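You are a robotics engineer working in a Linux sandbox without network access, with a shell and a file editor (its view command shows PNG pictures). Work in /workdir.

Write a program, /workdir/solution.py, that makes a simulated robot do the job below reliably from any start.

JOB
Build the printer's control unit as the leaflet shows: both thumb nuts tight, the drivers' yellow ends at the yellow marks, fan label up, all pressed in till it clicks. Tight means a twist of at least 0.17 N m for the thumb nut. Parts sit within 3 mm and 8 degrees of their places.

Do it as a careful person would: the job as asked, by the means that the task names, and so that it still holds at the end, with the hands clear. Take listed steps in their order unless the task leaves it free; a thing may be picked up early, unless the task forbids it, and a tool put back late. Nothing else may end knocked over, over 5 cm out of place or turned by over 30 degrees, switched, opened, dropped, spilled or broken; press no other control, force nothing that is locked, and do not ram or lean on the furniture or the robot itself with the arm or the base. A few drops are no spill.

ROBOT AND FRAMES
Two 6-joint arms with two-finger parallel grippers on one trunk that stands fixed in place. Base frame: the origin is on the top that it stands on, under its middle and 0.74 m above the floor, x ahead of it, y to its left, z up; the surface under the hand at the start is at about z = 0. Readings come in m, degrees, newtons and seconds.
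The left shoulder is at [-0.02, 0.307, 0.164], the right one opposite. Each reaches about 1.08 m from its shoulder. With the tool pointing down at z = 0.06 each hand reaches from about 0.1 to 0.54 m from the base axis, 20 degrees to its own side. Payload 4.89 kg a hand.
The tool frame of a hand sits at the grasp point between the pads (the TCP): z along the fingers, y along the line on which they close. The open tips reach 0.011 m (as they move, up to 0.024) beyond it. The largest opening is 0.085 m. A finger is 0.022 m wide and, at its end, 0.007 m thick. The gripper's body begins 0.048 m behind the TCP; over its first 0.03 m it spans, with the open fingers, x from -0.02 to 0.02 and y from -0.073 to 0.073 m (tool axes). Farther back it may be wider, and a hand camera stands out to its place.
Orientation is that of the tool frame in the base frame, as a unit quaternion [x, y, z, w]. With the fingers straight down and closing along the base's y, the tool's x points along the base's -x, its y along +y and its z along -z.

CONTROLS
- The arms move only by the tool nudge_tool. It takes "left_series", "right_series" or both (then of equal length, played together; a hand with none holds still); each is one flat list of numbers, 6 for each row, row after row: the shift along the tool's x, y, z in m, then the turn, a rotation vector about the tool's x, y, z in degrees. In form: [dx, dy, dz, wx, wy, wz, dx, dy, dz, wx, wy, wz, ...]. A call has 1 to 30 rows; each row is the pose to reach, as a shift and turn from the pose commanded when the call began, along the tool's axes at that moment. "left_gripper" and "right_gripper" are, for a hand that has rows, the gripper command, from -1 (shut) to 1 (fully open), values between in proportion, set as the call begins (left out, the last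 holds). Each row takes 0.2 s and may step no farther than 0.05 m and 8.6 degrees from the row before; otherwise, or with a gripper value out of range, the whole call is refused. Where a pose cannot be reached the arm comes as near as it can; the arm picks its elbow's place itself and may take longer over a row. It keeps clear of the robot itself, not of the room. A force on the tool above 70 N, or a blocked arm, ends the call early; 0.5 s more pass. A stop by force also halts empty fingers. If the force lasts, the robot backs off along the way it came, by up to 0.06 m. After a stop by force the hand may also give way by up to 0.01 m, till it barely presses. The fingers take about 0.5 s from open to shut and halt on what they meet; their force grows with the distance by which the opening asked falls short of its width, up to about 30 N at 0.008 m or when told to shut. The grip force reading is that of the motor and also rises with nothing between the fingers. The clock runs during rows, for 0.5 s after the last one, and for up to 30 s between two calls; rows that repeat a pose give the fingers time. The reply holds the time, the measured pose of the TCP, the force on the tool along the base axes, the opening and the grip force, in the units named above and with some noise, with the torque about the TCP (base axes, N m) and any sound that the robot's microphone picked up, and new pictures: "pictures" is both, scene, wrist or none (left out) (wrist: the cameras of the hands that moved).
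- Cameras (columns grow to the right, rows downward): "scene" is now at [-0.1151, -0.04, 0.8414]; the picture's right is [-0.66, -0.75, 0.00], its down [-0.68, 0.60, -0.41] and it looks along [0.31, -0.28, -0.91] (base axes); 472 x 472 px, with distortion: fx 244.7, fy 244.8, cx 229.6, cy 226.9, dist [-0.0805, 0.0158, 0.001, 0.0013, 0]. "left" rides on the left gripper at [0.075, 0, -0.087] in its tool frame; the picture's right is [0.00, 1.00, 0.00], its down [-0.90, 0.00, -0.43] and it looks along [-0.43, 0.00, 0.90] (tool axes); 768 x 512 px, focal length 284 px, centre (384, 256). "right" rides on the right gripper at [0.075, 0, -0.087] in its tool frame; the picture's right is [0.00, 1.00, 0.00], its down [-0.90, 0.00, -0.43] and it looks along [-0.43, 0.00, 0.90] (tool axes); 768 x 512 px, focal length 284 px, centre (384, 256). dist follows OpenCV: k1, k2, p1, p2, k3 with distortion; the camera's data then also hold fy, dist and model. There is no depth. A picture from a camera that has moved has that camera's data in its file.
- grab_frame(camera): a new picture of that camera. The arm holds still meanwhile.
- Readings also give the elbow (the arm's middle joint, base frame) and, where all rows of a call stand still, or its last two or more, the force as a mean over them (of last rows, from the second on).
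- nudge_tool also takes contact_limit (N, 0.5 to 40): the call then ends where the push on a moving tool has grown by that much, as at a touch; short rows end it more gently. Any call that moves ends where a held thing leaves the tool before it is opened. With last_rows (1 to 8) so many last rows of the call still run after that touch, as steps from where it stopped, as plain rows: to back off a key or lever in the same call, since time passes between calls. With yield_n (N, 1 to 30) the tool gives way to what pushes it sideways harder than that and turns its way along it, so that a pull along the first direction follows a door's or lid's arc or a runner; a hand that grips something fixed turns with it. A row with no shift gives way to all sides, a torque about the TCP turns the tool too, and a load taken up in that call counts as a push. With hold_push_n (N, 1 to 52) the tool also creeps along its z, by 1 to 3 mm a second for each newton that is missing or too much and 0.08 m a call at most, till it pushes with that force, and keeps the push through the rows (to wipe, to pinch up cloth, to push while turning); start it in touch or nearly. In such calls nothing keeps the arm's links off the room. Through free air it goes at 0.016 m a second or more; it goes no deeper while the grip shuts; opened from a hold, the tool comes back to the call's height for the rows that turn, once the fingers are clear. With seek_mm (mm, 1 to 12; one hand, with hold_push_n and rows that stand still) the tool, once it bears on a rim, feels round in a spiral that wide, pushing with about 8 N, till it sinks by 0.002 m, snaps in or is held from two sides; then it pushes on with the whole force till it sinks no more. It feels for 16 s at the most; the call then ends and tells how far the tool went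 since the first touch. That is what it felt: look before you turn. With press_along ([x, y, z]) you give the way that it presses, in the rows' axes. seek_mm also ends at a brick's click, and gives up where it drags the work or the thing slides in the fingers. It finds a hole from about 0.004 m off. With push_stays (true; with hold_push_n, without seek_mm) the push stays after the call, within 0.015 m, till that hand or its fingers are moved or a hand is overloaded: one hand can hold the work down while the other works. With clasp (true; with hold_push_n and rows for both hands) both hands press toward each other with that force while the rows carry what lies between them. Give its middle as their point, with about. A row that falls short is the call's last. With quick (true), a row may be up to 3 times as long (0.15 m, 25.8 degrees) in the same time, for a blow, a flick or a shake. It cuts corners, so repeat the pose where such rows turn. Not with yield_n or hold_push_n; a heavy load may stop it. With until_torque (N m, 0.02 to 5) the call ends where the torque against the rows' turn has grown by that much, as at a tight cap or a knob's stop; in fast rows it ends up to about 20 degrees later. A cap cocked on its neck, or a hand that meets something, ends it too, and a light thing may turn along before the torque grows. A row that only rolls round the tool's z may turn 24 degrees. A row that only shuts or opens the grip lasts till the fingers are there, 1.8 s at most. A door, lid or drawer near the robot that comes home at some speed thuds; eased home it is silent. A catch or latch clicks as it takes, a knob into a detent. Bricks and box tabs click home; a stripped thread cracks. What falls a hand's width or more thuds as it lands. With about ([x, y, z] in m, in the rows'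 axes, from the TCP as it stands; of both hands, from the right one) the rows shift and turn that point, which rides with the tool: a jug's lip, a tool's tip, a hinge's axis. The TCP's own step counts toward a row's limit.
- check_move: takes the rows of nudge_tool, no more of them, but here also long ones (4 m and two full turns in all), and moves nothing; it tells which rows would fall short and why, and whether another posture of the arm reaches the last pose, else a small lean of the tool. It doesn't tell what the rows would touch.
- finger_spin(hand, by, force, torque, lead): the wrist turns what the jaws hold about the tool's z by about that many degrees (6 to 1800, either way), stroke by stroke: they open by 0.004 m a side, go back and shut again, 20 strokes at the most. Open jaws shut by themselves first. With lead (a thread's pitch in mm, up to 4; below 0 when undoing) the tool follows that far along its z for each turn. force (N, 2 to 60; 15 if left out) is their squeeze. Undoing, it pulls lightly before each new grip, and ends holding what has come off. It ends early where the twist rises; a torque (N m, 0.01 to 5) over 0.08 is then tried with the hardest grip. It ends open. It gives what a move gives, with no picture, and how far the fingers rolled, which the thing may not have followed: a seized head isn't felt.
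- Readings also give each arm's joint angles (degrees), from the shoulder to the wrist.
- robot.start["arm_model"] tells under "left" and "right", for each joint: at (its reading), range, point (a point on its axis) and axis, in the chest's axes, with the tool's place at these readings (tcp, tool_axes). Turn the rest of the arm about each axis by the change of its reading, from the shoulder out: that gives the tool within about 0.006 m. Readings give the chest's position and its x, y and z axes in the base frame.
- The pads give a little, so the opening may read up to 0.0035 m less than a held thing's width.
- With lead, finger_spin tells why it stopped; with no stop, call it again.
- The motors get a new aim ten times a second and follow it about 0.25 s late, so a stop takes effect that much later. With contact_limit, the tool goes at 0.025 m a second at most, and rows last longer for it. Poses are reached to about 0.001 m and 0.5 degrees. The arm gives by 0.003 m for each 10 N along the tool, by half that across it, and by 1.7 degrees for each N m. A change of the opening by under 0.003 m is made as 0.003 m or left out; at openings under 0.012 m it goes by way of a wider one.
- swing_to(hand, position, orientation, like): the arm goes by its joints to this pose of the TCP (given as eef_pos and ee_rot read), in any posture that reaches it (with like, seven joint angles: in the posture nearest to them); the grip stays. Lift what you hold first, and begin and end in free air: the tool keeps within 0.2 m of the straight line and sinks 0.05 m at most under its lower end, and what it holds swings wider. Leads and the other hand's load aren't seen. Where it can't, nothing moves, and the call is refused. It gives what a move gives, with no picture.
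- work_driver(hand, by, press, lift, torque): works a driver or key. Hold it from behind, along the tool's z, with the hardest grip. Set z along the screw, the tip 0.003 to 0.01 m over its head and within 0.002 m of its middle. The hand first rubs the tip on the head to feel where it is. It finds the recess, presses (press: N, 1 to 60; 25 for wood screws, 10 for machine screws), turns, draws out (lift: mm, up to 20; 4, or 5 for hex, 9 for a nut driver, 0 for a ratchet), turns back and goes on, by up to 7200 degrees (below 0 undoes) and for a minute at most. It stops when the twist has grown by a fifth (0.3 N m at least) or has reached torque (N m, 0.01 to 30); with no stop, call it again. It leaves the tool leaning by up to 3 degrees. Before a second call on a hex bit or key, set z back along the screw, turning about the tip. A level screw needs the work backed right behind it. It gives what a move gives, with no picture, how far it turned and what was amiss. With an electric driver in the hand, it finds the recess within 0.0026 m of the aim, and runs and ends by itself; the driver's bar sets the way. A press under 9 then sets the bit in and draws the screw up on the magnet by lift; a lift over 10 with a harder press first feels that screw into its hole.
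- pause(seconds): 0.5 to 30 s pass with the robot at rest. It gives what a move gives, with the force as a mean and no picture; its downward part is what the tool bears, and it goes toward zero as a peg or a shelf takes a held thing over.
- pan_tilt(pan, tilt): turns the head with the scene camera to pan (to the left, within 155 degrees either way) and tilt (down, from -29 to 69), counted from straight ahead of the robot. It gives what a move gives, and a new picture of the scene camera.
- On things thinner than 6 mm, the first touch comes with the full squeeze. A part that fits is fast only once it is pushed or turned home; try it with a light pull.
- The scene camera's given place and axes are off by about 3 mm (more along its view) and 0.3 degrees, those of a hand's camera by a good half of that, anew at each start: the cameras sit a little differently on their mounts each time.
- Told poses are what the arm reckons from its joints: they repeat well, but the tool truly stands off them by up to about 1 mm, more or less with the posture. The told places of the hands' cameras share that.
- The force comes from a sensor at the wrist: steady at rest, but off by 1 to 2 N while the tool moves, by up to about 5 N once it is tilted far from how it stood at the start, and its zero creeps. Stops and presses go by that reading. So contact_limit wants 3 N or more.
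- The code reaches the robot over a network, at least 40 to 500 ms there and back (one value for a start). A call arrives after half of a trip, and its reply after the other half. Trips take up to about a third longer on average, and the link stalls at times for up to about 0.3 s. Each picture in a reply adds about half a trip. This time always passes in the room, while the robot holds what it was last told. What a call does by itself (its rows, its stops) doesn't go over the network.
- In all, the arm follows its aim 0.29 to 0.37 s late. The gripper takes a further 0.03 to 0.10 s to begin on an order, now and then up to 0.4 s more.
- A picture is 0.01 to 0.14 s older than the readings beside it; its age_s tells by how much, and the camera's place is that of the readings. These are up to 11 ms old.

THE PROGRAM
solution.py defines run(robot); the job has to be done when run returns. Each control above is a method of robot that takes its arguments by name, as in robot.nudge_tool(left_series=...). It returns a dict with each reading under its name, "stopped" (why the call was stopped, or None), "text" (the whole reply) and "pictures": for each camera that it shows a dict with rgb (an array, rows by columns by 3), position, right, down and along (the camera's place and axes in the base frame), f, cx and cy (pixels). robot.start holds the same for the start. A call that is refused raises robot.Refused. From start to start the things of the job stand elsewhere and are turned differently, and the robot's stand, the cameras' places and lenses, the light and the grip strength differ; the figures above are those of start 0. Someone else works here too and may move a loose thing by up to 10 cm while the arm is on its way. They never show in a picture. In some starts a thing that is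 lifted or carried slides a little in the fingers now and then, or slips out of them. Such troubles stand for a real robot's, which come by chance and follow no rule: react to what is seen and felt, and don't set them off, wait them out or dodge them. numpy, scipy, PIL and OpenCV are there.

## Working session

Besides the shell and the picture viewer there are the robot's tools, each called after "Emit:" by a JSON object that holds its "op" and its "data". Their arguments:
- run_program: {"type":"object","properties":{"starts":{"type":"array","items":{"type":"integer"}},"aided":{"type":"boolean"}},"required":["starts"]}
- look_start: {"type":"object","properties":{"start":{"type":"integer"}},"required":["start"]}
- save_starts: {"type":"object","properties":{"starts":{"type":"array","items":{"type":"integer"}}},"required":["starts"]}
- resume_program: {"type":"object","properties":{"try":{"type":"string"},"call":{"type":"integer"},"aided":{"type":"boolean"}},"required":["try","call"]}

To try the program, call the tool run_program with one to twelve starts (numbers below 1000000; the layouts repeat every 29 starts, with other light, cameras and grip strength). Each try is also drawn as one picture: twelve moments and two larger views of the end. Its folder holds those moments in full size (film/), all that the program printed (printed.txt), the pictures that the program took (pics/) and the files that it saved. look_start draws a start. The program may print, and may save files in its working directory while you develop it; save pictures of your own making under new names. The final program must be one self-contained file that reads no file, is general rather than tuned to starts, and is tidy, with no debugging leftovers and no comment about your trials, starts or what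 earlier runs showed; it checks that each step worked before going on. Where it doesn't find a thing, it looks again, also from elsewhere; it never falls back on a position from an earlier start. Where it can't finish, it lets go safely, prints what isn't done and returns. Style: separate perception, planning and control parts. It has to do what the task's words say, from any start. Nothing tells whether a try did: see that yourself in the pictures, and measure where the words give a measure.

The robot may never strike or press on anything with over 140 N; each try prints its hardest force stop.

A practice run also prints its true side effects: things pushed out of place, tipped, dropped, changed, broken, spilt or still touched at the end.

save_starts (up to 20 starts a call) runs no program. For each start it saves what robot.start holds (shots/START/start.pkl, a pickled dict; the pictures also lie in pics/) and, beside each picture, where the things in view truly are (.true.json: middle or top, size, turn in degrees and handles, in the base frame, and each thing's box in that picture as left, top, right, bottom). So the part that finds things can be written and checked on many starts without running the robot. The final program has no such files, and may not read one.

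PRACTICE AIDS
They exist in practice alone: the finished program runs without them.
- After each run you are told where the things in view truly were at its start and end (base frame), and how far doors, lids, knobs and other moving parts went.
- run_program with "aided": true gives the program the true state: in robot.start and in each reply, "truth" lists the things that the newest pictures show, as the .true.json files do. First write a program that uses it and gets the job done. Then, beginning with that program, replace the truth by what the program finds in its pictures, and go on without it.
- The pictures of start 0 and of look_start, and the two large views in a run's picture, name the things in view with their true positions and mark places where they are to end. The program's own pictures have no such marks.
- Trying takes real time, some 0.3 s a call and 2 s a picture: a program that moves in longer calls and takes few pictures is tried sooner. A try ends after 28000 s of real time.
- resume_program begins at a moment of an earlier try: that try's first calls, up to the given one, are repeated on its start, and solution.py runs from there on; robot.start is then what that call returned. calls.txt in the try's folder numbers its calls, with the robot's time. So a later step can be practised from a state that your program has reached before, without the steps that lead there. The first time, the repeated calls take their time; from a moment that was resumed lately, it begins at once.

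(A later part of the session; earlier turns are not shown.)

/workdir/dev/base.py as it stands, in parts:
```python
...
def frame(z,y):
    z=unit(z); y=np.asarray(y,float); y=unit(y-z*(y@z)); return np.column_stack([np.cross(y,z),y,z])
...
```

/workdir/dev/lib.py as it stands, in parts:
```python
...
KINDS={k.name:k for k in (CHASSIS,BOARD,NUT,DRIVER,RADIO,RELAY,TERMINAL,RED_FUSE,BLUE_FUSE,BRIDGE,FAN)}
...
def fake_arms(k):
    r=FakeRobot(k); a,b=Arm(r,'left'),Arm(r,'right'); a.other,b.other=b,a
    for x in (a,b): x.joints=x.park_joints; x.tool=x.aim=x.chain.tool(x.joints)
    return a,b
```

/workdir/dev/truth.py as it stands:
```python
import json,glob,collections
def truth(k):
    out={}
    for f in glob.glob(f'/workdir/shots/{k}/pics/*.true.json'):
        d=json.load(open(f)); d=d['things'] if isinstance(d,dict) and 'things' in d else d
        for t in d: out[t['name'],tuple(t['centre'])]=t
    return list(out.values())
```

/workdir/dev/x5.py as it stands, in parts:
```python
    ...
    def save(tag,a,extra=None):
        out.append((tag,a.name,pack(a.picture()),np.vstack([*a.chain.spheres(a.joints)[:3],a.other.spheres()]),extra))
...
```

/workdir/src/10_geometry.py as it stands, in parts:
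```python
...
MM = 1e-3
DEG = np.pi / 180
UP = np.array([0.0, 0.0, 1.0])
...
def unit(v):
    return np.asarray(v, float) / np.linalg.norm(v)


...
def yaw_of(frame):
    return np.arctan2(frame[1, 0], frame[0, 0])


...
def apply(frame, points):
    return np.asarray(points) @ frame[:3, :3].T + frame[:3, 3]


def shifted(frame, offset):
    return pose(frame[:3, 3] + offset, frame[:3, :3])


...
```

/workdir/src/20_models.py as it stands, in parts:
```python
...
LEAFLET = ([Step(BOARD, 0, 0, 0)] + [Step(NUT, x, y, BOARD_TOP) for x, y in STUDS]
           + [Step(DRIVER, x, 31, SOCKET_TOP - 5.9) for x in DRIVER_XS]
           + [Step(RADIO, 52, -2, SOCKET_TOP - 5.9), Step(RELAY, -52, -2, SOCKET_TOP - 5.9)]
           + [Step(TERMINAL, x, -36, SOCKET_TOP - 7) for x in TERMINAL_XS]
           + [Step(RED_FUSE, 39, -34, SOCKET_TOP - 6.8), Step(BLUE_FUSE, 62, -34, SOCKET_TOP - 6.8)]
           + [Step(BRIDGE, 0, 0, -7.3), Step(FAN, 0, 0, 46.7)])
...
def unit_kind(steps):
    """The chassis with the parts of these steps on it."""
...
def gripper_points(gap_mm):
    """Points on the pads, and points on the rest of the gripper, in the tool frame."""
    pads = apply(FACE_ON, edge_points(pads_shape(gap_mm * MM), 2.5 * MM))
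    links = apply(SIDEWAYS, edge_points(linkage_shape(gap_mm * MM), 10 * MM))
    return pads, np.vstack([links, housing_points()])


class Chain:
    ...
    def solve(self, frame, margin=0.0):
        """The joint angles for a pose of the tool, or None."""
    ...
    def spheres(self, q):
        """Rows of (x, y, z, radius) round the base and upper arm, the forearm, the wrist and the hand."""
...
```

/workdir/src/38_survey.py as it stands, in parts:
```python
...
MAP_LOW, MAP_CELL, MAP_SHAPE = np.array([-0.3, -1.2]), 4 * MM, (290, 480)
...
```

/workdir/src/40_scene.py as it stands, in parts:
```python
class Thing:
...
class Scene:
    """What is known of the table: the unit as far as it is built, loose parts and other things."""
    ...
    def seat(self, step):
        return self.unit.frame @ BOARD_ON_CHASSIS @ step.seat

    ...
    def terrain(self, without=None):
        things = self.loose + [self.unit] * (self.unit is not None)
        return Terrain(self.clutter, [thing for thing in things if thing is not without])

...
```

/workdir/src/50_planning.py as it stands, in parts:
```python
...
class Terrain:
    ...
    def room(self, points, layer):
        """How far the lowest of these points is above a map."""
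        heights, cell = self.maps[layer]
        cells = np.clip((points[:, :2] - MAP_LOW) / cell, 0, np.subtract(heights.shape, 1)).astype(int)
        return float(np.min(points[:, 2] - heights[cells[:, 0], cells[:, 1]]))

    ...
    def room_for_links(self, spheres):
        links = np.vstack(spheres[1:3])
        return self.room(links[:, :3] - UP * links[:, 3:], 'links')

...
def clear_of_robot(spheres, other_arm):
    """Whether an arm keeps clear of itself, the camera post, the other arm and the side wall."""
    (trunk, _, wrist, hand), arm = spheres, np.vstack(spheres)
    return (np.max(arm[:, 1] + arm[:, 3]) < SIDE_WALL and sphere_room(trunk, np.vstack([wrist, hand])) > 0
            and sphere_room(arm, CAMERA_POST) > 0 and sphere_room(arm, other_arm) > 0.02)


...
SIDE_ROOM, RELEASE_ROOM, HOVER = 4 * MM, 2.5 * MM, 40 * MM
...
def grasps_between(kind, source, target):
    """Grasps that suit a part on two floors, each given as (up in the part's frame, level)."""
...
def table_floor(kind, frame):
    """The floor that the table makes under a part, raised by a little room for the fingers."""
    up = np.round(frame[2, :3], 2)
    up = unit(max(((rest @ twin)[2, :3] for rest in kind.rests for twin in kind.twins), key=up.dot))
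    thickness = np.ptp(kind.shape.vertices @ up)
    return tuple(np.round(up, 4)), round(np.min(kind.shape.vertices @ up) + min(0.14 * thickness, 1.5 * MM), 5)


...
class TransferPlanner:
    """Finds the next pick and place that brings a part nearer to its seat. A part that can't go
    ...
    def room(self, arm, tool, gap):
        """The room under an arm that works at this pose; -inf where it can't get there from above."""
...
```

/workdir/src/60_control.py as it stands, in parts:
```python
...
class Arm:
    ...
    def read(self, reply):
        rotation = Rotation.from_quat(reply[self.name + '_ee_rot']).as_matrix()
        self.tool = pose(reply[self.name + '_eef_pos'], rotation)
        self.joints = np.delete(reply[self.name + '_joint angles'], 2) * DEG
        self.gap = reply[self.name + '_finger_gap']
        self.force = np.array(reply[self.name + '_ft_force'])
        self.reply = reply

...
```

```bash
cd /workdir && cat src/60_control.py src/70_skills.py dev/x7.py dev/lib.py
```

```text
# =============================================================================
# Control: moving the arms and reading their sensors
# =============================================================================

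class Trouble(Exception):
    """A step didn't go as planned."""


def between(a, b, share):
    rotation = Rotation.from_rotvec(share * Rotation.from_matrix(a[:3, :3].T @ b[:3, :3]).as_rotvec())
    return pose(a[:3, 3] + share * (b[:3, 3] - a[:3, 3]), a[:3, :3] @ rotation.as_matrix())


def paced(path, stride, swing, eased=False):
    """Poses along a path (without its first one) that lie at most a stride and a swing apart."""
    marks = np.cumsum([0] + [max(distance(a, b) / stride, angle_between(a, b) / swing) + 1e-9
                             for a, b in zip(path, path[1:])])
    count = int(marks[-1] * (1.34 if eased else 1)) + 1
    shares = np.arange(1, count + 1) / count
    if eased:
        shares = np.interp(shares, (0, 0.25, 0.75, 1), (0, 1 / 6, 5 / 6, 1))
    places = np.interp(shares * marks[-1], marks, np.arange(len(path)))
    firsts = np.minimum(places.astype(int), len(path) - 2)
    return [between(path[i], path[i + 1], place - i) for i, place in zip(firsts, places)]


class Arm:
    """One arm with its gripper and hand camera."""
    PARKED = {'left': (-8, -25, 115, 90, 90, 0), 'right': (-95, -12, 105, 93, 90, -40)}

    def __init__(self, robot, name):
        self.robot, self.name, self.other = robot, name, None
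        self.chain = Chain(name, robot.start)
        self.park_joints = np.array(self.PARKED[name]) * DEG
        self.parked = np.vstack(self.chain.spheres(self.park_joints))
        self.read(robot.start)
        self.aim, self.heard = self.tool, []
        self.camera = HandCamera(Picture.from_reply(robot.start['pictures'][name]), self.tool, self.gap)

    def read(self, reply):
        rotation = Rotation.from_quat(reply[self.name + '_ee_rot']).as_matrix()
        self.tool = pose(reply[self.name + '_eef_pos'], rotation)
        self.joints = np.delete(reply[self.name + '_joint angles'], 2) * DEG
        self.gap = reply[self.name + '_finger_gap']
        self.force = np.array(reply[self.name + '_ft_force'])
        self.reply = reply

    def call(self, control, **arguments):
        try:
            self.read(getattr(self.robot, control)(**arguments))
        except self.robot.Refused as refusal:
            raise Trouble(f'{control} was refused: {refusal}') from refusal
        self.heard.append(self.reply['text'])

    def spheres(self):
        return np.vstack(self.chain.spheres(self.joints))

    def is_parked(self):
        return np.abs(self.joints - self.park_joints).max() < 5 * DEG

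    def follow(self, tools, gap=None, look=False, **options):
        """Send the tool through these poses; tells whether it went through all of them."""
        if gap is not None:
            options[self.name + '_gripper'] = float(np.clip(2 * gap / FULL_GAP - 1, -1, 1))
        while tools:
            moves = [inverse(self.aim) @ tool for tool in tools[:30]]
            moves = list(itertools.takewhile(lambda move: angle_between(move, np.eye(4)) < 160 * DEG, moves))
            rows = [(*move[:3, 3], *Rotation.from_matrix(move[:3, :3]).as_rotvec(degrees=True)) for move in moves]
            goal, tools = tools[len(moves) - 1], tools[len(moves):]
            if look and not tools:
                options['pictures'] = 'wrist'
            self.call('nudge_tool', **{self.name + '_series': np.ravel(rows).tolist()}, **options)
            arrived = distance(goal, self.tool) < 2 * MM and angle_between(goal, self.tool) < 1 * DEG
            self.aim = between(goal, self.tool, 0.5) if arrived and not self.reply['stopped'] else self.tool
            if self.reply['stopped'] or distance(goal, self.tool) > 15 * MM:
                return False
        return True

    def line(self, goal, stride=20 * MM, **options):
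        return self.follow(paced([self.aim, goal], stride, 5 * DEG) + [goal], **options)

    def fly(self, legs, **options):
        """Go quickly along several paths in turn, with a short halt at the end of each."""
        tools = []
        for leg in legs:
            if len(leg) > 2 or distance(*leg) > 1 * MM or angle_between(*leg) > 1 * DEG:
                tools += paced(leg, 70 * MM, 16 * DEG, eased=True) + leg[-1:]
        goal = legs[-1][-1]
        if not self.follow(tools + [goal], quick=True, **options) or angle_between(goal, self.tool) > 4 * DEG:
            raise Trouble(f'the {self.name} arm did not get there ({self.reply["stopped"]})')

    def reach(self, goal, look=False):
        """Go over a nearby goal and then gently down to it."""
        drop = self.aim[2, 3] - goal[2, 3]
        self.line(shifted(goal, UP * drop)) if distance(shifted(goal, UP * drop), self.aim) > 3 * MM else None
        if not self.line(goal, stride=8 * MM, contact_limit=8, look=look):
            raise Trouble(f'the {self.name} hand met something ({self.reply["stopped"]})')

    def rise(self, height):
        self.line(shifted(self.aim, UP * height), stride=10 * MM)

    def grip(self, gap, **options):
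        self.follow([self.aim], gap=gap, **options)

    def push(self, force, seek=0):
        """Press straight down; with seek (m), feel round for the hole first."""
        options = {'seek_mm': seek / MM} if seek else {}
        self.follow([self.aim] * 8, hold_push_n=force, press_along=(-self.aim[2, :3]).tolist(), **options)
        self.aim = self.tool

    def picture(self):
        """The newest picture of the hand camera; it is taken now unless the last move brought one."""
        if self.name not in self.reply['pictures']:
            self.call('grab_frame', camera=self.name)
        spheres = np.vstack([*self.chain.spheres(self.joints)[:3], self.other.spheres()])
        picture = Picture.from_reply(self.reply['pictures'][self.name])
        return self.camera.corrected(picture, self.tool, self.gap, spheres + (0, 0, 0, 6 * MM))

    def travel(self, goal, terrain, load=None, gap=None, look=False):
        """Rise, cross over and come down at the goal. The load is points in the tool frame."""
        if not self.other.is_parked():
            self.other.cross(self.other.chain.tool(self.other.park_joints), terrain)
        self.cross(goal, terrain, load, gap, look)

    def can_travel(self, goal, terrain):
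        return plan_route(self.chain, self.aim, goal, terrain, hand_points(FULL_GAP), self.other.parked) is not None

    def cross(self, goal, terrain, load=None, gap=None, look=False):
        points = hand_points(self.gap, load if gap is None else hand_points(gap))
        route = plan_route(self.chain, self.aim, goal, terrain, points, self.other.spheres())
        if route is None:
            raise Trouble(f'no way for the {self.name} arm')
        legs = [[self.aim, route[0]], route, [route[-1], goal]]
        if gap is not None and gap > self.gap + 3 * MM and distance(self.aim, route[0]) > 2 * MM:
            self.fly(legs[:1])
            legs = legs[1:]
        self.fly(legs, gap=gap, look=look)


# =============================================================================
# Control: looking, picking, placing and fastening
# =============================================================================

def nearest_twin(kind, frame, other):
    return min((frame @ twin for twin in kind.twins), key=lambda twin: angle_between(twin, other))


class Hold:
    """A part in a hand; `frame` is its pose in the tool frame."""

    def __init__(self, arm, kind, frame, width):
        self.arm, self.kind, self.frame, self.width = arm, kind, frame, width

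    def points(self):
        return apply(self.frame, edge_points(self.kind.shape, 12 * MM))

    def tool_for(self, place):
        return place @ inverse(self.frame)

    def place(self):
        return self.arm.tool @ self.frame

    def check(self):
        if not -4.5 * MM < self.arm.gap - self.width < 3 * MM or self.arm.gap < 1 * MM:
            raise Trouble(f'the {self.kind.name} is not in the fingers as it should be')

    def look(self):
        """Measure how the part sits in the fingers; returns the picture without it."""
        self.check()
        picture = self.arm.picture()
        frame, likeness = fit_in_hand(self.kind, picture, self.arm.tool, self.frame)
        if likeness > 0.45:
            self.frame = frame
        return picture.without(self.kind.shape, self.place())

    def carry(self, place, terrain):
        """Bring the part over a place and take a picture there."""
        over = terrain.lifted(self.tool_for(place), hand_points(self.arm.gap, self.points()))
        self.arm.travel(over, terrain, load=self.points(), look=True)


class Cell:
    """Both arms at the table, with what is known of it."""
    SURVEY_OFFSETS = np.array([(0, 0, 0), (-35, 45, 0), (-15, -45, -20), (-55, 0, 20)]) * MM

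    def __init__(self, robot):
        self.arms = left, right = Arm(robot, 'left'), Arm(robot, 'right')
        left.other, right.other = right, left
        self.scene, self.surveys = Scene(), 0
        for arm in self.arms:
            if arm.tool[0, 3] > 0.57:
                arm.line(shifted(arm.aim, (0.55 - arm.tool[0, 3], 0, 0.02)))

    def survey(self):
        """Look the whole table over, each time from other places."""
        offset = self.SURVEY_OFFSETS[self.surveys % len(self.SURVEY_OFFSETS)]
        self.surveys += 1
        terrain, pictures = self.scene.terrain(), []
        for name, tool in SURVEY_VIEWS:
            arm = next(arm for arm in self.arms if arm.name == name)
            view = terrain.lifted(shifted(tool, offset), hand_points(FULL_GAP))
            if arm.can_travel(view, terrain):
                arm.travel(view, terrain, gap=FULL_GAP, look=True)
                pictures.append(arm.picture())
        if not self.scene.remap(pictures):
            raise Trouble('the chassis is not in sight')

    def look_at(self, point, reach, avoid=None):
        terrain = self.scene.terrain()
        for arm, tool in itertools.islice(views_of(point, reach, self.arms, terrain, avoid), 12):
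            if arm.can_travel(tool, terrain):
                arm.travel(tool, terrain, gap=FULL_GAP, look=True)
                return arm.picture()
        raise Trouble('no camera gets a view')

    def examine(self, kind, guess):
        """Look closely at what may be a part, from a second side if in doubt; its pose or None."""
        centre, colourings = apply(guess, kind.shape.centre), []
        for _ in range(2):
            avoid = colourings[0].picture.eye[:3, 3] if colourings else None
            colourings.append(self.scene.learn(self.look_at(centre, 0.14 + 0.55 * kind.shape.radius, avoid)))
            sighting = search(kind, colourings, centre * (1, 1, 0), 12 * MM)
            if is_convincing(sighting) or sighting.worth < 1:
                break
        return sighting.frame if is_convincing(sighting) else None

    def look_at_unit(self):
        """Fit the unit in a picture that shows the whole board."""
        picture = self.look_at(apply(self.scene.unit.frame @ BOARD_ON_CHASSIS, (0, 0, 0)), 0.2)
        if not self.scene.refit_unit(picture):
            raise Trouble('the chassis is not where it was')
        return picture

    def pick(self, thing, arm, grasp):
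        """Take a part after a last look; None if it lies otherwise than was planned for."""
        kind, terrain, wide = thing.kind, self.scene.terrain(), min(grasp.width + 45 * MM, FULL_GAP)
        view = terrain.lifted(thing.frame @ grasp.frame @ pose((0, 0, -40 * MM)), hand_points(wide))
        arm.travel(view, terrain, gap=wide, look=True)
        sighting = search(kind, [self.scene.learn(arm.picture())], thing.centre * (1, 1, 0), 8 * MM)
        if not is_convincing(sighting):
            raise Trouble(f'the {kind.name} is not where it was')
        planned, thing.frame = thing.frame, nearest_twin(kind, sighting.frame, thing.frame)
        if kind is NUT and thing.frame[2, 2] > 0.99:
            thing.frame[:3, :3] = planned[:3, :3]
        if distance(planned, thing.frame) > 5 * MM or angle_between(planned, thing.frame) > 8 * DEG:
            return None
        tool, gap = thing.frame @ grasp.frame, grasp.width + 2 * SIDE_ROOM
        arm.travel(terrain.lifted(tool, hand_points(wide)), terrain, gap=gap)
        arm.reach(tool)
        arm.grip(0)
        hold = Hold(arm, kind, inverse(arm.tool) @ thing.frame, grasp.width)
        hold.check()
        self.scene.loose.remove(thing)
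        arm.rise(25 * MM)
        hold.check()
        return hold

    def set_down(self, hold, place):
        arm = hold.arm
        hold.carry(place, self.scene.terrain())
        self.scene.learn(hold.look())
        arm.reach(hold.tool_for(shifted(place, UP * 1.5 * MM)))
        arm.line(hold.tool_for(shifted(place, -UP * 1.5 * MM)), stride=0.5 * MM, contact_limit=3)
        arm.grip(hold.width + 2 * SIDE_ROOM)
        arm.rise(25 * MM)
        self.scene.loose.append(Thing(hold.kind, place))

    def line_up(self, hold, step, twin):
        """Bring a part to just over its seat by what the hand camera sees of both."""
        scene = self.scene
        hold.carry(scene.seat(step) @ twin, scene.terrain())
        for height in (8 * MM, 2 * MM):
            if not scene.refit_unit(hold.look()):
                raise Trouble('the chassis is not where it was')
            goal = hold.tool_for(shifted(scene.seat(step) @ twin, UP * (step.kind.travel + height)))
            hold.arm.reach(goal, look=height > 5 * MM)

    def height_over_seat(self, hold, step):
        return hold.place()[2, 3] - self.scene.seat(step)[2, 3]
def fetch(cell,step):
    sc=cell.scene; kind=step.kind
    for attempt in range(6):
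        things=[t for t in sc.loose if t.kind is kind]
        if things: thing=things[-1]
        else:
            for g in sc.candidates(kind)[:4]:
                sc.guesses[kind]=[x for x in sc.guesses[kind] if x is not g]
                f=cell.examine(kind,g.frame)
                if f is not None: thing=Thing(kind,f); sc.add(thing); break
            else: raise Trouble('not found')
        t=time.time(); tr=next(TransferPlanner(cell.arms,sc.terrain(thing),kind,sc.seat(step)).transfers(thing.frame),None)
        if tr is None:
            dump(cell,step,thing); sc.loose.remove(thing); raise Trouble('no plan')
        note('plan',kind.name,tr.arm.name,tr.final,'short',round(tr.short*1e3,1),'lean',round(lean_of(thing.frame@tr.grasp.frame)/DEG),round(lean_of(tr.target@tr.grasp.frame)/DEG),'w',round(tr.grasp.width*1e3,1),'area',round(tr.grasp.area*1e6),f'{time.time()-t:.1f}s')
        try: hold=cell.pick(thing,tr.arm,tr.grasp)
        except Trouble as e:
            note('PICKFAIL',e,tr.arm.gap); tr.arm.grip(min(tr.grasp.width+0.01,FULL_GAP)); tr.arm.rise(0.04)
            if thing in sc.loose: sc.loose.remove(thing)
            cell.survey(); cell.look_at_unit(); continue
        if hold is None: continue
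        note('gap',hold.arm.gap,'force',hold.arm.force)
        if tr.final: return hold,tr,inverse(sc.seat(step))@tr.target
        cell.set_down(hold,tr.target)
    raise Trouble('too many')
def dump(cell,step,thing):
    sc=cell.scene
    pickle.dump(dict(clutter=sc.clutter,unit=sc.unit.frame,done=len(sc.done),step=LEAFLET.index(step),thing=thing.frame,loose=[(t.kind.name,t.frame) for t in sc.loose if t is not thing],joints=[a.joints for a in cell.arms]),open(f'state{G.n}.pkl','wb'))
def said(arm): return ' | '.join(l for l in arm.reply['text'].split('\n') if not l.startswith(('left_','right_','clock','chest','head')))[:400]
def run(robot):
    robot=guard(robot,700,2400)
    cell=Cell(robot); sc=cell.scene
    cell.survey(); cell.look_at_unit()
    for step in LEAFLET:
        note('=====',step.kind.name); kind=step.kind
        try:
            hold,tr,twin=fetch(cell,step); arm=hold.arm
            twin=nearest_twin(step.kind,twin,twin)
            cell.line_up(hold,step,twin)
            def st(tag): note(tag,rel(sc.seat(step)@twin,hold.place()),'F',arm.force,arm.gap,said(arm))
            st('lined')
            arm.line(hold.tool_for(shifted(sc.seat(step)@twin,UP*(tr.short-0.002))),stride=2*MM,contact_limit=5); st('down')
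            if step.kind is NUT:
                for i in range(3):
                    arm.call('finger_spin',hand=arm.name,by=1800,lead=1.0,torque=0.22); st('spin'); arm.aim=arm.tool
                    if 'N m' in arm.reply['text'] or 'twist' in arm.reply['text']: break
            elif kind is BOARD: arm.push(8); st('push')
            elif tr.short==0 or cell.height_over_seat(hold,step)>kind.travel-1.5*MM:
                for force in (10,18,28,36):
                    if any('click' in t for t in arm.heard[-1:]): break
                    arm.push(force,3*MM if cell.height_over_seat(hold,step)>kind.travel-1.5*MM else 0); st(f'push{force}')
            arm.grip(hold.width+2*RELEASE_ROOM); arm.rise(0.03); note('rose',said(arm))
            sc.tick_off(step)
            pic=cell.look_at_unit()
            f,l=fit_pose(step.kind.shape,[pic],sc.seat(step),freedoms(np.eye(3),(0.1,0.1,4),(0.1,0.1,0.1)),(2,1)); note('seated',round(l,2),rel(sc.seat(step),f))
            near=[t for t in G.truth if np.linalg.norm(np.array(t['centre'][:2])-sc.seat(step)[:2,3])<0.008]
            note([(t['name'],t['centre'],t['tilt'],t['foot_top_z']) for t in near],sc.seat(step)[:3,3])
        except Trouble as e:
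            note('TROUBLE',e); log(traceback.format_exc())
            if kind is BOARD: return
            for a in cell.arms:
                if a.tool[2,3]<0.15:
                    a.grip(min(a.gap+0.006,FULL_GAP)); a.rise(0.05)
            if step not in sc.done: sc.done.append(step) if False else None
import sys,json,glob,time,pickle,os
sys.path.insert(0,'/workdir/dev')
import vw
from truth import truth
for _f in sorted(glob.glob('/workdir/src/*.py')): exec(compile(open(_f).read(),_f,'exec'))
np.set_printoptions(precision=3,suppress=True,linewidth=170)
def start(k): return pickle.load(open(f'/workdir/shots/{k}/start.pkl','rb'))
def unpack(t): return Picture(t[0].astype(np.float32)/255,t[1],t[2],t[3],t[4])
def data(path):
    D=[(tag,h,unpack(p),S,e) for tag,h,p,S,e in pickle.load(open(path,'rb'))]; B={'left':WhiteBalance(),'right':WhiteBalance()}
    for d in D: d[2].usable=d[2].usable&~d[2].behind(d[3]); d[2].balance=B[d[1]]; B[d[1]].learn(d[2])
    return D
def u8(x): return (np.clip(x,0,1)*255).astype(np.uint8)
CHASSIS=unit_kind([])
KINDS={k.name:k for k in (CHASSIS,BOARD,NUT,DRIVER,RADIO,RELAY,TERMINAL,RED_FUSE,BLUE_FUSE,BRIDGE,FAN)}
def tile(p,shape,frame,size=150,text='',margin=1.25,edges=True):
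    l,t,r,b=p.window(shape,frame,2,clip=False); h=int(max(r-l,b-t)*margin/2)+2; cu,cv=(l+r)//2,(t+b)//2
    w=(cu-h,cv-h,cu+h,cv+h); f=max(1,int(np.ceil(size/(2*h))))
    M=np.array([[f,0,-w[0]*f+(f-1)/2],[0,f,-w[1]*f+(f-1)/2]],float)
    im=cv2.warpAffine(u8(p.rgb**0.8),M,(2*h*f,2*h*f),flags=cv2.INTER_CUBIC)
    if edges:
        sh,_=p.draw(shape,frame,w,f); e=(sh!=np.roll(sh,1,0))|(sh!=np.roll(sh,1,1))
        im[e]=(im[e]*0.45+np.array([255,0,255])*0.55).astype(np.uint8)
    im=cv2.resize(im,(size,size),interpolation=cv2.INTER_AREA)
    cv2.putText(im,text,(2,10),0,0.35,(255,255,0),1); return im
def survey_data(k):
    D=[d for d in data(sorted(glob.glob(f'/workdir/runs/0[01][8923]_start{k}/data.pkl'))[-1]) if d[0]=='survey']; T={}
    for t in truth(k)+[t for d in D if isinstance(d[4],list) for t in d[4]]: T[t['name'],tuple(t['centre'])]=t
    return [d[2] for d in D],list(T.values())
TRUE_NAME={'board':'control board','thumb nut':'thumb nut','driver':'stepper driver','radio':'radio module','relay':'relay','terminal block':'terminal block','red fuse':'blade fuse','blue fuse':'blade fuse','fan bridge':'fan bridge','fan':'board fan'}
class FakeRobot:
    def __init__(s,k): s.start=start(k); s.Refused=Exception
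def fake_arms(k):
    r=FakeRobot(k); a,b=Arm(r,'left'),Arm(r,'right'); a.other,b.other=b,a
    for x in (a,b): x.joints=x.park_joints; x.tool=x.aim=x.chain.tool(x.joints)
    return a,b
```

View /workdir/start0/pics/000_scene.png

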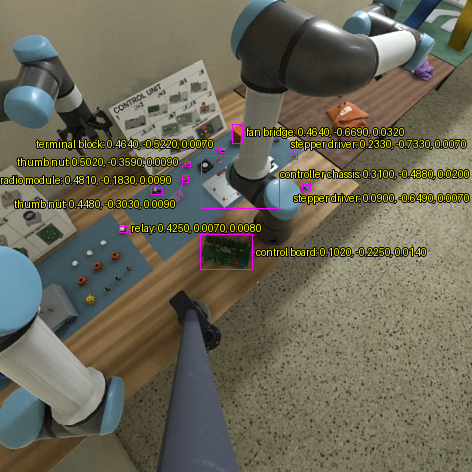

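```bash
cd /workdir && ls runs | tail -20; ls runs/011_start0 | head -40; cat dev/t41.py dev/t44.py dev/lg.sh dev/tiles.py; ls dev/cache | head -40
```

```text
011_start7
012_start11
012_start12
012_start13
012_start14
012_start15
012_start16
012_start17
012_start18
012_start19
012_start5
013_start20
013_start21
013_start22
013_start23
013_start24
013_start25
013_start26
013_start27
013_start28
T0012_001_unit.jpg
T0013_002_see.jpg
T0018_003_hand.jpg
T0018_004_unit.jpg
T0019_005_hand.jpg
T0019_006_unit.jpg
T0026_007_unit.jpg
T0027_008_see.jpg
T0030_009_see.jpg
T0032_010_see.jpg
T0037_011_hand.jpg
T0037_012_unit.jpg
T0038_013_hand.jpg
T0038_014_unit.jpg
T0046_015_unit.jpg
T0047_016_see.jpg
T0050_017_see.jpg
T0051_018_see.jpg
T0056_019_hand.jpg
T0063_020_see.jpg
T0077_021_unit.jpg
T0078_022_see.jpg
T0079_023_see.jpg
T0084_024_hand.jpg
T0090_025_see.jpg
T0095_026_hand.jpg
T0095_027_unit.jpg
T0096_028_hand.jpg
T0096_029_unit.jpg
T0106_030_unit.jpg
T0107_031_see.jpg
T0110_032_see.jpg
T0112_033_see.jpg
T0126_034_unit.jpg
T0127_035_see.jpg
T0129_036_see.jpg
T0134_037_hand.jpg
T0140_038_see.jpg
T0154_039_unit.jpg
T0155_040_see.jpg
exec(open('/workdir/dev/lib.py').read())
class R:
    def __init__(s,k): s.start=start(k); s.Refused=Exception
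k=3
r=R(k); arms={h:Arm(r,h) for h in('left','right')}; arms['left'].other=arms['right']; arms['right'].other=arms['left']
D=data(glob.glob(f'/workdir/runs/00[89]_start{k}/data.pkl')[0]); sc=Scene(); print(sc.remap([d[2] for d in D if d[0]=='survey']))
sc.loose=[t for t in sc.loose if t.kind is not BOARD]; sc.tick_off(LEAFLET[0])
print([(c.frame[:3,3],c.worth) for c in sc.candidates(NUT)])
th=Thing(NUT,flat_pose(0.505,0.0999,0,-28*DEG)); sc.add(th)
T=sc.terrain(th); P=TransferPlanner(list(arms.values()),T,NUT,sc.seat(LEAFLET[1]))
gs=grasps_between(NUT,table_floor(NUT,th.frame),((0,0,1),NUT.floor)); print(len(gs))
for g in gs:
    print(g.frame[:3,3]*1e3,g.frame[:3,2],round(g.area*1e6),[round(P.room(a,th.frame@g.frame,g.width+2*SIDE_ROOM)*1e3,1) for a in arms.values()],
      [round(P.room(arms['left'],P.seat@tw@g.frame,g.width+2*RELEASE_ROOM)*1e3,1) for tw in NUT.twins])
a=arms['left']
for tw in NUT.twins:
    tool=th.frame@tw@gs[0].frame; q=a.chain.solve(tool,6*DEG); pads,body=gripper_points(32)
    print(round(yaw_of(tool)/DEG),q is not None and (round(T.room(apply(tool,pads),'pads'),4),round(T.room(apply(tool,body),'body'),4),round(T.room_for_links(a.chain.spheres(q)),3),clear_of_robot(a.chain.spheres(q),a.other.parked)))
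def hm(T,name):
    im=cv2.applyColorMap(np.uint8(np.clip(np.sqrt(T.coarse/0.3),0,1)*255),cv2.COLORMAP_JET)[...,::-1][::-1,::-1]
    vw.save(name,cv2.resize(im,None,fx=3,fy=3,interpolation=cv2.INTER_NEAREST))
hm(T,'a')
exec(open('/workdir/dev/lib.py').read())
for k in map(int,sys.argv[1:]):
    P,T=survey_data(k); t0=time.time(); sc=Scene(); ok=sc.remap(P); t1=time.time()-t0; out=[]; things=[(t.kind.name,t.frame) for t in sc.loose]; falses=[]
    free0=sc.survey.free.copy()
    for kind in dict.fromkeys(KIT):
        if any(t.kind is kind for t in sc.loose): continue
        C=sc.candidates(kind); s=''; n=0
        for c in C:
            ctr=apply(c.frame,kind.shape.centre); near=min(T,key=lambda t:np.linalg.norm(ctr[:2]-t['centre'][:2])); d=np.linalg.norm(ctr[:2]-near['centre'][:2])
            good=near['name']==TRUE_NAME[kind.name] and d<0.008
            if good and n<KIT.count(kind): n+=1; things.append((kind.name,c.frame)); s+='' if 'F' not in s else f'T{c.worth:.1f} '
            elif n<KIT.count(kind): s+=f'F{c.worth:.1f}({near["name"] if d<0.03 else np.round(ctr[:2],2)}) '
        if s or n<KIT.count(kind): out.append(f'{kind.name} {n}/{KIT.count(kind)} {s}')
    print(k,len(P),ok,[t.kind.name for t in sc.loose],f'{t1:.0f}s {time.time()-t0:.0f}s',' ; '.join(out),flush=True)
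    pickle.dump(dict(unit=sc.unit.frame,things=things,free=np.packbits(free0),seen=sc.survey.seen,wall=sc.survey.wall,truth=T),open(f'/workdir/dev/cache/{k}.pkl','wb'))
#!/bin/bash
grep -v '^  File\|^    \|^Traceback\|^<run_path\|^$\|\] unit True\|\] rose [a-z]* joints allow[^|]*$' /workdir/runs/$1/log.txt | sed 's/stopped in row \([0-9]*\) ([a-z]* hand): the force on the tool changed.*/TOUCH/; s/[a-z]* joints allow a turn about the tool.s z of: \[[^]]*\] *|* *//; s/  */ /g; s/\[ /[/g; s/ \]/]/g' | cut -c1-${2:-200}
import sys,cv2,glob,numpy as np
# tiles.py run lo hi [pattern] [size] [cols]
r,lo,hi=sys.argv[1],int(sys.argv[2]),int(sys.argv[3]); pat=sys.argv[4] if len(sys.argv)>4 else ''; size=int(sys.argv[5]) if len(sys.argv)>5 else 200; n=int(sys.argv[6]) if len(sys.argv)>6 else 6
fs=[f for f in sorted(glob.glob(f'/workdir/runs/{r}/T*.jpg')) if lo<=int(f.split('/')[-1][1:5])<=hi and any(p in f.split('/')[-1] for p in pat.split(','))]
ims=[cv2.resize(cv2.imread(f),(size,size),interpolation=cv2.INTER_AREA) for f in fs]
while len(ims)%n: ims.append(np.zeros_like(ims[0]))
cv2.imwrite('/workdir/v/a.png',np.vstack([np.hstack(ims[i:i+n]) for i in range(0,len(ims),n)]))
0.pkl
1.pkl
10.pkl
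11.pkl
12.pkl
13.pkl
14.pkl
15.pkl
16.pkl
17.pkl
18.pkl
19.pkl
2.pkl
20.pkl
21.pkl
22.pkl
23.pkl
24.pkl
25.pkl
26.pkl
27.pkl
28.pkl
3.pkl
4.pkl
5.pkl
6.pkl
7.pkl
8.pkl
9.pkl
```

```bash
cd /workdir && cat > dev/t50.py <<'EOF'
exec(open('/workdir/dev/lib.py').read())
def load(path):
    S=pickle.load(open(path,'rb')); k=int(path.split('start')[1].split('/')[0]); arms=fake_arms(k)
    sc=Scene(); sc.clutter=S['clutter']; sc.done=LEAFLET[:S['done']]; sc.unit=Thing(unit_kind(sc.done),S['unit']); sc.loose=[Thing(KINDS[n],f) for n,f in S['loose']]
    return arms,sc,LEAFLET[S['step']],S['thing']
def hm(T,marks=()):
    im=cv2.applyColorMap(np.uint8(np.clip(np.sqrt(T.coarse/0.3),0,1)*255),cv2.COLORMAP_JET)[...,::-1].copy()
    for m in marks: c=((m[:2]-MAP_LOW)/MAP_CELL).astype(int); cv2.circle(im,(int(c[1]),int(c[0])),3,(255,255,255),1)
    return im[::-1,::-1][25:225,40:440]
if __name__=='__main__':
  ims=[]
  for path in sorted(glob.glob('/workdir/runs/011_start*/state*.pkl')):
    arms,sc,step,f=load(path); kind=step.kind; T=sc.terrain(); P=TransferPlanner(arms,T,kind,sc.seat(step))
    print(path[14:],kind.name,f[:3,3],f[2,:3].round(1),round(yaw_of(f)/DEG),'unit',sc.unit.frame[:2,3],round(yaw_of(sc.unit.frame)/DEG))
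    from collections import Counter
    C=Counter()
    for rest in kind.firm_rests:
      for tw in kind.twins[:4]:
        for g in grasps_between(kind,table_floor(kind,f),table_floor(kind,rest@tw)):
          for a in arms:
            tool=f@g.frame; low,high=(a.chain.solve(shifted(tool,UP*l),6*DEG) for l in (0,0.08))
            if low is None or high is None: C[a.name,'ik']+=1; continue
            sp=a.chain.spheres(low); pads,body=gripper_points(round((g.width+2*SIDE_ROOM)/MM))
            why='pads' if T.room(apply(tool,pads),'pads')<0.0003 else 'body' if T.room(apply(tool,body),'body')<0.0025 else 'links' if T.room_for_links(sp)<0 else 'robot' if not clear_of_robot(sp,a.other.parked) else 'ok'
            C[a.name,why]+=1
    print('   ',dict(C)); ims.append(hm(T,[f[:3,3]]))
  while len(ims)%4: ims.append(ims[0]*0)
  vw.save('a',np.vstack([np.hstack(ims[i:i+4]) for i in range(0,len(ims),4)]))
EOF
OMP_NUM_THREADS=1 timeout 500 python dev/t50.py
```

```text
011_start0/state107.pkl driver [ 0.397 -0.717  0.009] [ 1.   0.  -0.1] -109 unit [ 0.309 -0.488] -89
    {('left', 'ik'): 27, ('right', 'body'): 23, ('right', 'ok'): 4}
011_start0/state27.pkl thumb nut [ 0.502 -0.357 -0.   ] [0. 0. 1.] 7 unit [ 0.311 -0.487] -90
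    {('left', 'body'): 120, ('right', 'body'): 187, ('left', 'ok'): 78, ('right', 'ok'): 147, ('left', 'ik'): 156, ('right', 'ik'): 20}
011_start0/state349.pkl terminal block [ 0.455 -0.53   0.006] [0. 1. 0.] 140 unit [ 0.307 -0.49 ] -89
    {('left', 'ik'): 46, ('right', 'body'): 35, ('right', 'ok'): 10, ('right', 'links'): 1}
011_start0/state363.pkl blue fuse [ 0.628 -0.128  0.002] [1. 0. 0.] 82 unit [ 0.307 -0.49 ] -89
    {('left', 'links'): 6, ('right', 'links'): 6, ('left', 'body'): 4, ('right', 'body'): 6, ('left', 'ik'): 2}
011_start0/state47.pkl driver [ 0.397 -0.717  0.009] [ 1.   0.  -0.1] -109 unit [ 0.308 -0.488] -89
    {('left', 'ik'): 27, ('right', 'body'): 26, ('right', 'pads'): 1}
011_start1/state124.pkl driver [ 0.183 -0.388  0.009] [ 1.   0.  -0.1] -53 unit [ 0.27  -0.081] 83
    {('left', 'ik'): 11, ('right', 'robot'): 5, ('right', 'ik'): 22, ('left', 'body'): 16}
011_start1/state160.pkl driver [ 0.182 -0.388  0.009] [ 1.   0.  -0.1] -54 unit [ 0.268 -0.082] 83
    {('left', 'ik'): 11, ('right', 'robot'): 4, ('right', 'ik'): 23, ('left', 'body'): 16}
011_start1/state179.pkl driver [ 0.182 -0.388  0.009] [ 1.   0.  -0.1] -54 unit [ 0.268 -0.081] 83
    {('left', 'ik'): 11, ('right', 'robot'): 4, ('right', 'ik'): 23, ('left', 'body'): 16}
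011_start1/state326.pkl terminal block [ 0.137 -0.244  0.006] [0. 1. 0.] 144 unit [ 0.266 -0.083] 82
    {('left', 'body'): 29, ('right', 'body'): 8, ('right', 'ik'): 28, ('left', 'ok'): 11, ('right', 'ok'): 10, ('left', 'robot'): 6}
011_start2/state145.pkl driver [ 0.278 -0.749  0.009] [ 1.   0.  -0.1] 173 unit [ 0.307 -0.55 ] -94
    {('left', 'ik'): 27, ('right', 'pads'): 4, ('right', 'body'): 10, ('right', 'ok'): 13}
011_start2/state29.pkl thumb nut [ 0.469 -0.502  0.   ] [0. 0. 1.] -2 unit [ 0.308 -0.55 ] -94
    {('left', 'ik'): 309, ('right', 'ok'): 251, ('right', 'ik'): 53, ('right', 'body'): 50, ('left', 'ok'): 19, ('left', 'robot'): 13, ('left', 'body'): 13}
011_start3/state30.pkl thumb nut [0.504 0.097 0.018] [ 0.  0. -1.] 38 unit [ 0.326 -0.134] -92
    {('left', 'ok'): 24, ('right', 'ok'): 16, ('left', 'body'): 25, ('right', 'body'): 25, ('right', 'robot'): 8}
011_start3/state34.pkl thumb nut [ 0.499 -0.11   0.018] [-0. -0. -1.] 127 unit [ 0.326 -0.134] -92
    {('left', 'ok'): 16, ('right', 'ok'): 16, ('left', 'body'): 33, ('right', 'body'): 25, ('right', 'ik'): 8}
011_start4/state12.pkl board [ 0.148 -0.039  0.001] [ 0. -0.  1.] -110 unit [ 0.21  -0.312] 91
    {('left', 'robot'): 10, ('right', 'robot'): 6, ('right', 'ik'): 4}
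011_start7/state12.pkl board [ 0.053  0.194 -0.   ] [-0.  0.  1.] 43 unit [ 0.267 -0.09 ] -90
    {('left', 'ik'): 6, ('right', 'robot'): 10, ('left', 'robot'): 3, ('left', 'ok'): 1}
```

View /workdir/v/a.png

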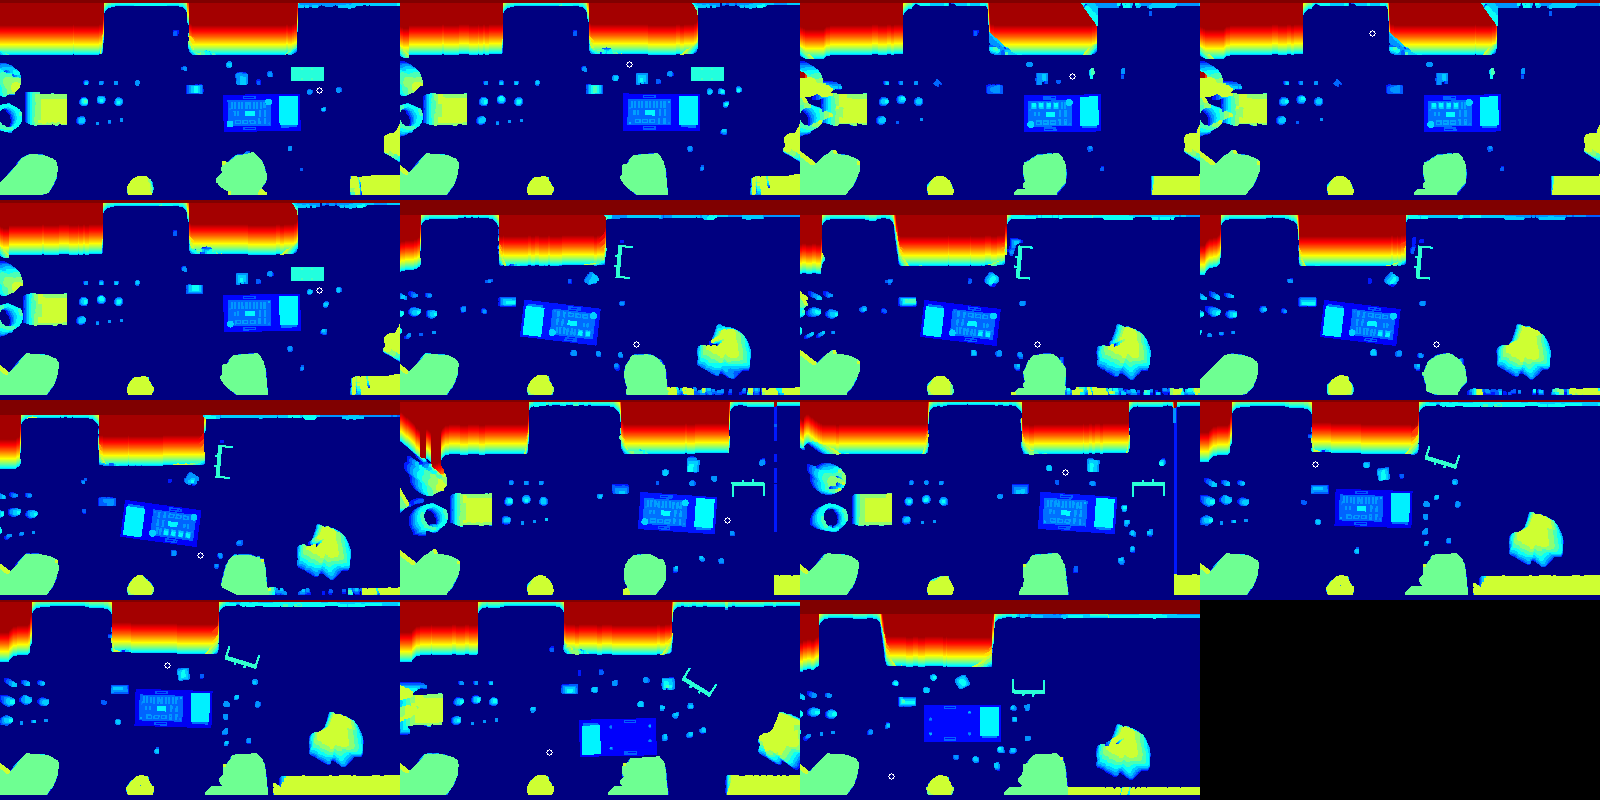

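```bash
cd /workdir && for k in 0 1 2 3; do echo == $k; dev/lg.sh 011_start$k 150 | grep -A0 'plan \|down \|=====' | grep -v '=====' | awk '/plan .* True/{p=$4" "$5" lean "$10" "$11} /down/{print p, $0}' | cut -c1-150; done; grep -n -A12 'hold_push_n' runs/011_start0/calls.log | sed -n 1,45p | cut -c1-200
```

```text
== 0
board right lean 35 35 [22 69s] down [-0. 0.5 1.9] [0.1 -0.4 -0.1] F [0. 2.3 -0.9] 0.016 TOUCH
thumb nut lean lean 0 [40 140s] down [0. -0.3 9.4] [0. 0.3 -0.1] F [-1.3 -0.1 -0.1] 0.0225 TOUCH
driver right lean 0 0 [98 515s] down [0.2 0.5 0.6] [-0.1 -0.1 0.] F [0. -0.3 0.6] 0.012 TOUCH
driver right lean 0 1 [183 878s] down [0.4 0.2 6.4] [0. -0.1 -0.3] F [-0.5 -0.9 0.1] 0.012 TOUCH
driver right lean 20 20 [219 1031s] down [0. 0.4 5.4] [-0. 0.3 -0.2] F [2. -2.4 -0.2] 0.0204 TOUCH
terminal block lean lean 62 [298 1336s] down [0.2 -0.3 4.5] [-0.2 -0. 0.1] F [-1.6 -1.1 0.7] 0.0189 TOUCH
terminal block lean lean 41 [340 1443s] down [1. -0.2 5.5] [-0. -0.4 0.2] F [-0.4 1.2 -0.6] 0.0128 TOUCH
fan right lean 20 20 [379 1578s] down [0.1 0.3 -2.] [0. -0.1 0.1] F [-1. 0.4 -0.9] 0.05 
== 1
board left lean 20 20 [23 80s] down [-0.1 -0.2 1.] [-0.2 -0.2 0.2] F [-0.9 -0.1 0.1] 0.0161 TOUCH
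thumb nut lean lean 0 [38 118s] down [-0.1 -0.3 3.] [0.1 0.1 -0.] F [0.2 -0.1 0.5] 0.0223 TOUCH
thumb nut lean lean 0 [55 307s] down [0.1 0.4 -1.4] [0.2 -0.1 0.] F [-0.8 -0.8 2.] 0.024 
driver right lean 20 20 [85 409s] down [-0.1 -0.3 6.1] [0.2 0.1 0.1] F [1.2 -0.4 -0.5] 0.012 TOUCH
driver right lean 20 20 [115 492s] down [0.5 0.1 1.5] [0.3 0.1 -0.1] F [0.8 -0.1 1.] 0.0204 TOUCH
relay left lean 62 28 [290 1344s] down [0.2 -0.1 6.] [-0. -0.1 -0.] F [-0.8 0.5 2.4] 0.0197 TOUCH
terminal block lean lean 0 [322 1444s] down [-0.1 0.1 1.1] [-0.2 -0. 0.1] F [0.3 -0.4 1.3] 0.0127 
terminal block lean lean 48 [369 1622s] down [0.2 0.1 7.3] [0. -0.1 0.1] F [-1. 0.8 0.] 0.0187 TOUCH
red fuse lean lean 62 [400 1703s] down [-0. -0.6 8.3] [-0.1 -0.2 -0.2] F [-1.2 0.2 0.9] 0.0187 TOUCH
blue fuse lean lean 48 [419 1762s] down [0.7 0. 7.1] [-0. -0.2 -0.] F [-2.1 -0.4 0.] 0.0187 TOUCH
== 2
board right lean 20 20 [24 83s] down [0.1 -0.1 1.2] [-0.1 -0. 0.3] F [-1.3 -0.4 5.3] 0.016 TOUCH
thumb nut lean lean 0 [41 158s] down [0.1 -0.8 9.] [-0.2 0. 0.2] F [-0.6 -0.1 -0.1] 0.0225 TOUCH
driver right lean 20 20 [136 574s] down [0.1 0.7 -0.4] [0. -0.2 -0.1] F [-0.2 -1.1 1.9] 0.0205 TOUCH
driver right lean 20 20 [168 682s] down [0.3 0.3 0.3] [-0.1 0.4 -0.] F [0.6 -0.7 1.] 0.012 TOUCH
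driver right lean 20 20 [198 764s] down [-0.4 -0.1 0.] [0.1 -0.1 0.] F [0.1 -0.8 2.2] 0.0205 TOUCH
== 3
board left lean 0 0 [23 81s] down [-0.1 -0.2 -0.] [-0.2 -0.4 -0.] F [-0.2 2.1 0.5] 0.0161 TOUCH
driver left lean 0 0 [61 231s] down [0.8 0.3 3.9] [0.1 0.2 0.1] F [0.2 0.6 1.4] 0.0121 TOUCH
radio left lean 51 49 [391 1749s] down [-0.1 0.3 4.8] [0.1 0. 0.3] F [1.1 1. 1.8] 0.0167 TOUCH
terminal block lean lean 48 [446 1910s] down [0.4 0. 9.1] [0.1 -0.3 -0.1] F [-1.7 0. 2.] 0.0189 TOUCH
340:#23 nudge_tool {'right_series': '8 rows [0.0, 0.0, 0.0, 0.0, 0.0, 0.0]', 'hold_push_n': 8, 'press_along': [-0.5487591471524083, 0.0006699745409673996, 0.8359802327511555]} wall 2.6 total 85
341-    clock: 71.2
342-    left_eef_pos: [0.3881, 0.3306, 0.3073]
343-    left_ee_rot: [-0.069, 0.998, 0.0, 0.0]
344-    left_ft_force: [0.5, 0.2, 0.4]
345-    left_mean force: [0.33, 0.11, 0.36]
346-    left_torque: [-0.01, 0.06, 0.01]
347-    left_finger_gap: 0.0853
348-    left_grasp_force: 0.1
349-    right_eef_pos: [0.3092, -0.4271, 0.0517]
350-    right_ee_rot: [-0.673, 0.679, -0.208, -0.209]
351-    right_ft_force: [-2.5, 3.9, 6.2]
352-    right_mean force: [-1.92, 3.93, 4.67]
--
1513:#99 nudge_tool {'right_series': '8 rows [0.0, 0.0, 0.0, 0.0, 0.0, 0.0]', 'hold_push_n': 10, 'press_along': [0.05594207155924988, 0.002334083717268124, 0.998431287912624]} wall 4.0 total 697
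1514-    clock: 517.6
1515-    left_eef_pos: [0.3877, 0.3303, 0.3069]
1516-    left_ee_rot: [-0.071, 0.998, -0.001, -0.001]
1517-    left_ft_force: [-0.2, -0.3, 0.8]
1518-    left_mean force: [-0.22, -0.24, 0.54]
1519-    left_torque: [0.07, -0.06, 0.0]
1520-    left_finger_gap: 0.0853
1521-    left_grasp_force: 0.0
1522-    right_eef_pos: [0.3401, -0.404, 0.0546]
1523-    right_ee_rot: [-0.006, 1.0, -0.002, 0.027]
1524-    right_ft_force: [-2.2, 0.4, 9.2]
1525-    right_mean force: [-2.29, 0.34, 9.21]
--
1529:#100 nudge_tool {'right_series': '8 rows [0.0, 0.0, 0.0, 0.0, 0.0, 0.0]', 'hold_push_n': 18, 'press_along': [0.05393452435077427, 0.004320677399080109, 0.998535126487731]} wall 3.7 total 701
1530-    clock: 519.9
1531-    left_eef_pos: [0.3877, 0.3304, 0.3069]
1532-    left_ee_rot: [-0.071, 0.998, -0.001, -0.001]
1533-    left_ft_force: [-0.4, 0.0, 0.7]
1534-    left_mean force: [-0.17, -0.21, 0.55]
1535-    left_torque: [0.02, -0.08, -0.01]
1536-    left_finger_gap: 0.0853
1537-    left_grasp_force: 0.0
1538-    right_eef_pos: [0.3398, -0.4037, 0.0536]
1539-    right_ee_rot: [-0.006, 1.0, -0.002, 0.026]
1540-    right_ft_force: [-4.7, 1.6, 17.6]
1541-    right_mean force: [-4.43, 1.42, 16.29]
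--
1546:#101 nudge_tool {'right_series': '8 rows [0.0, 0.0, 0.0, 0.0, 0.0, 0.0]', 'hold_push_n': 28, 'press_along': [0.05193881181074352, 0.004308914816991036, 0.998640973063287]} wall 4.4 total 705
1547-    clock: 522.2
1548-    left_eef_pos: [0.3876, 0.3304, 0.3069]
```

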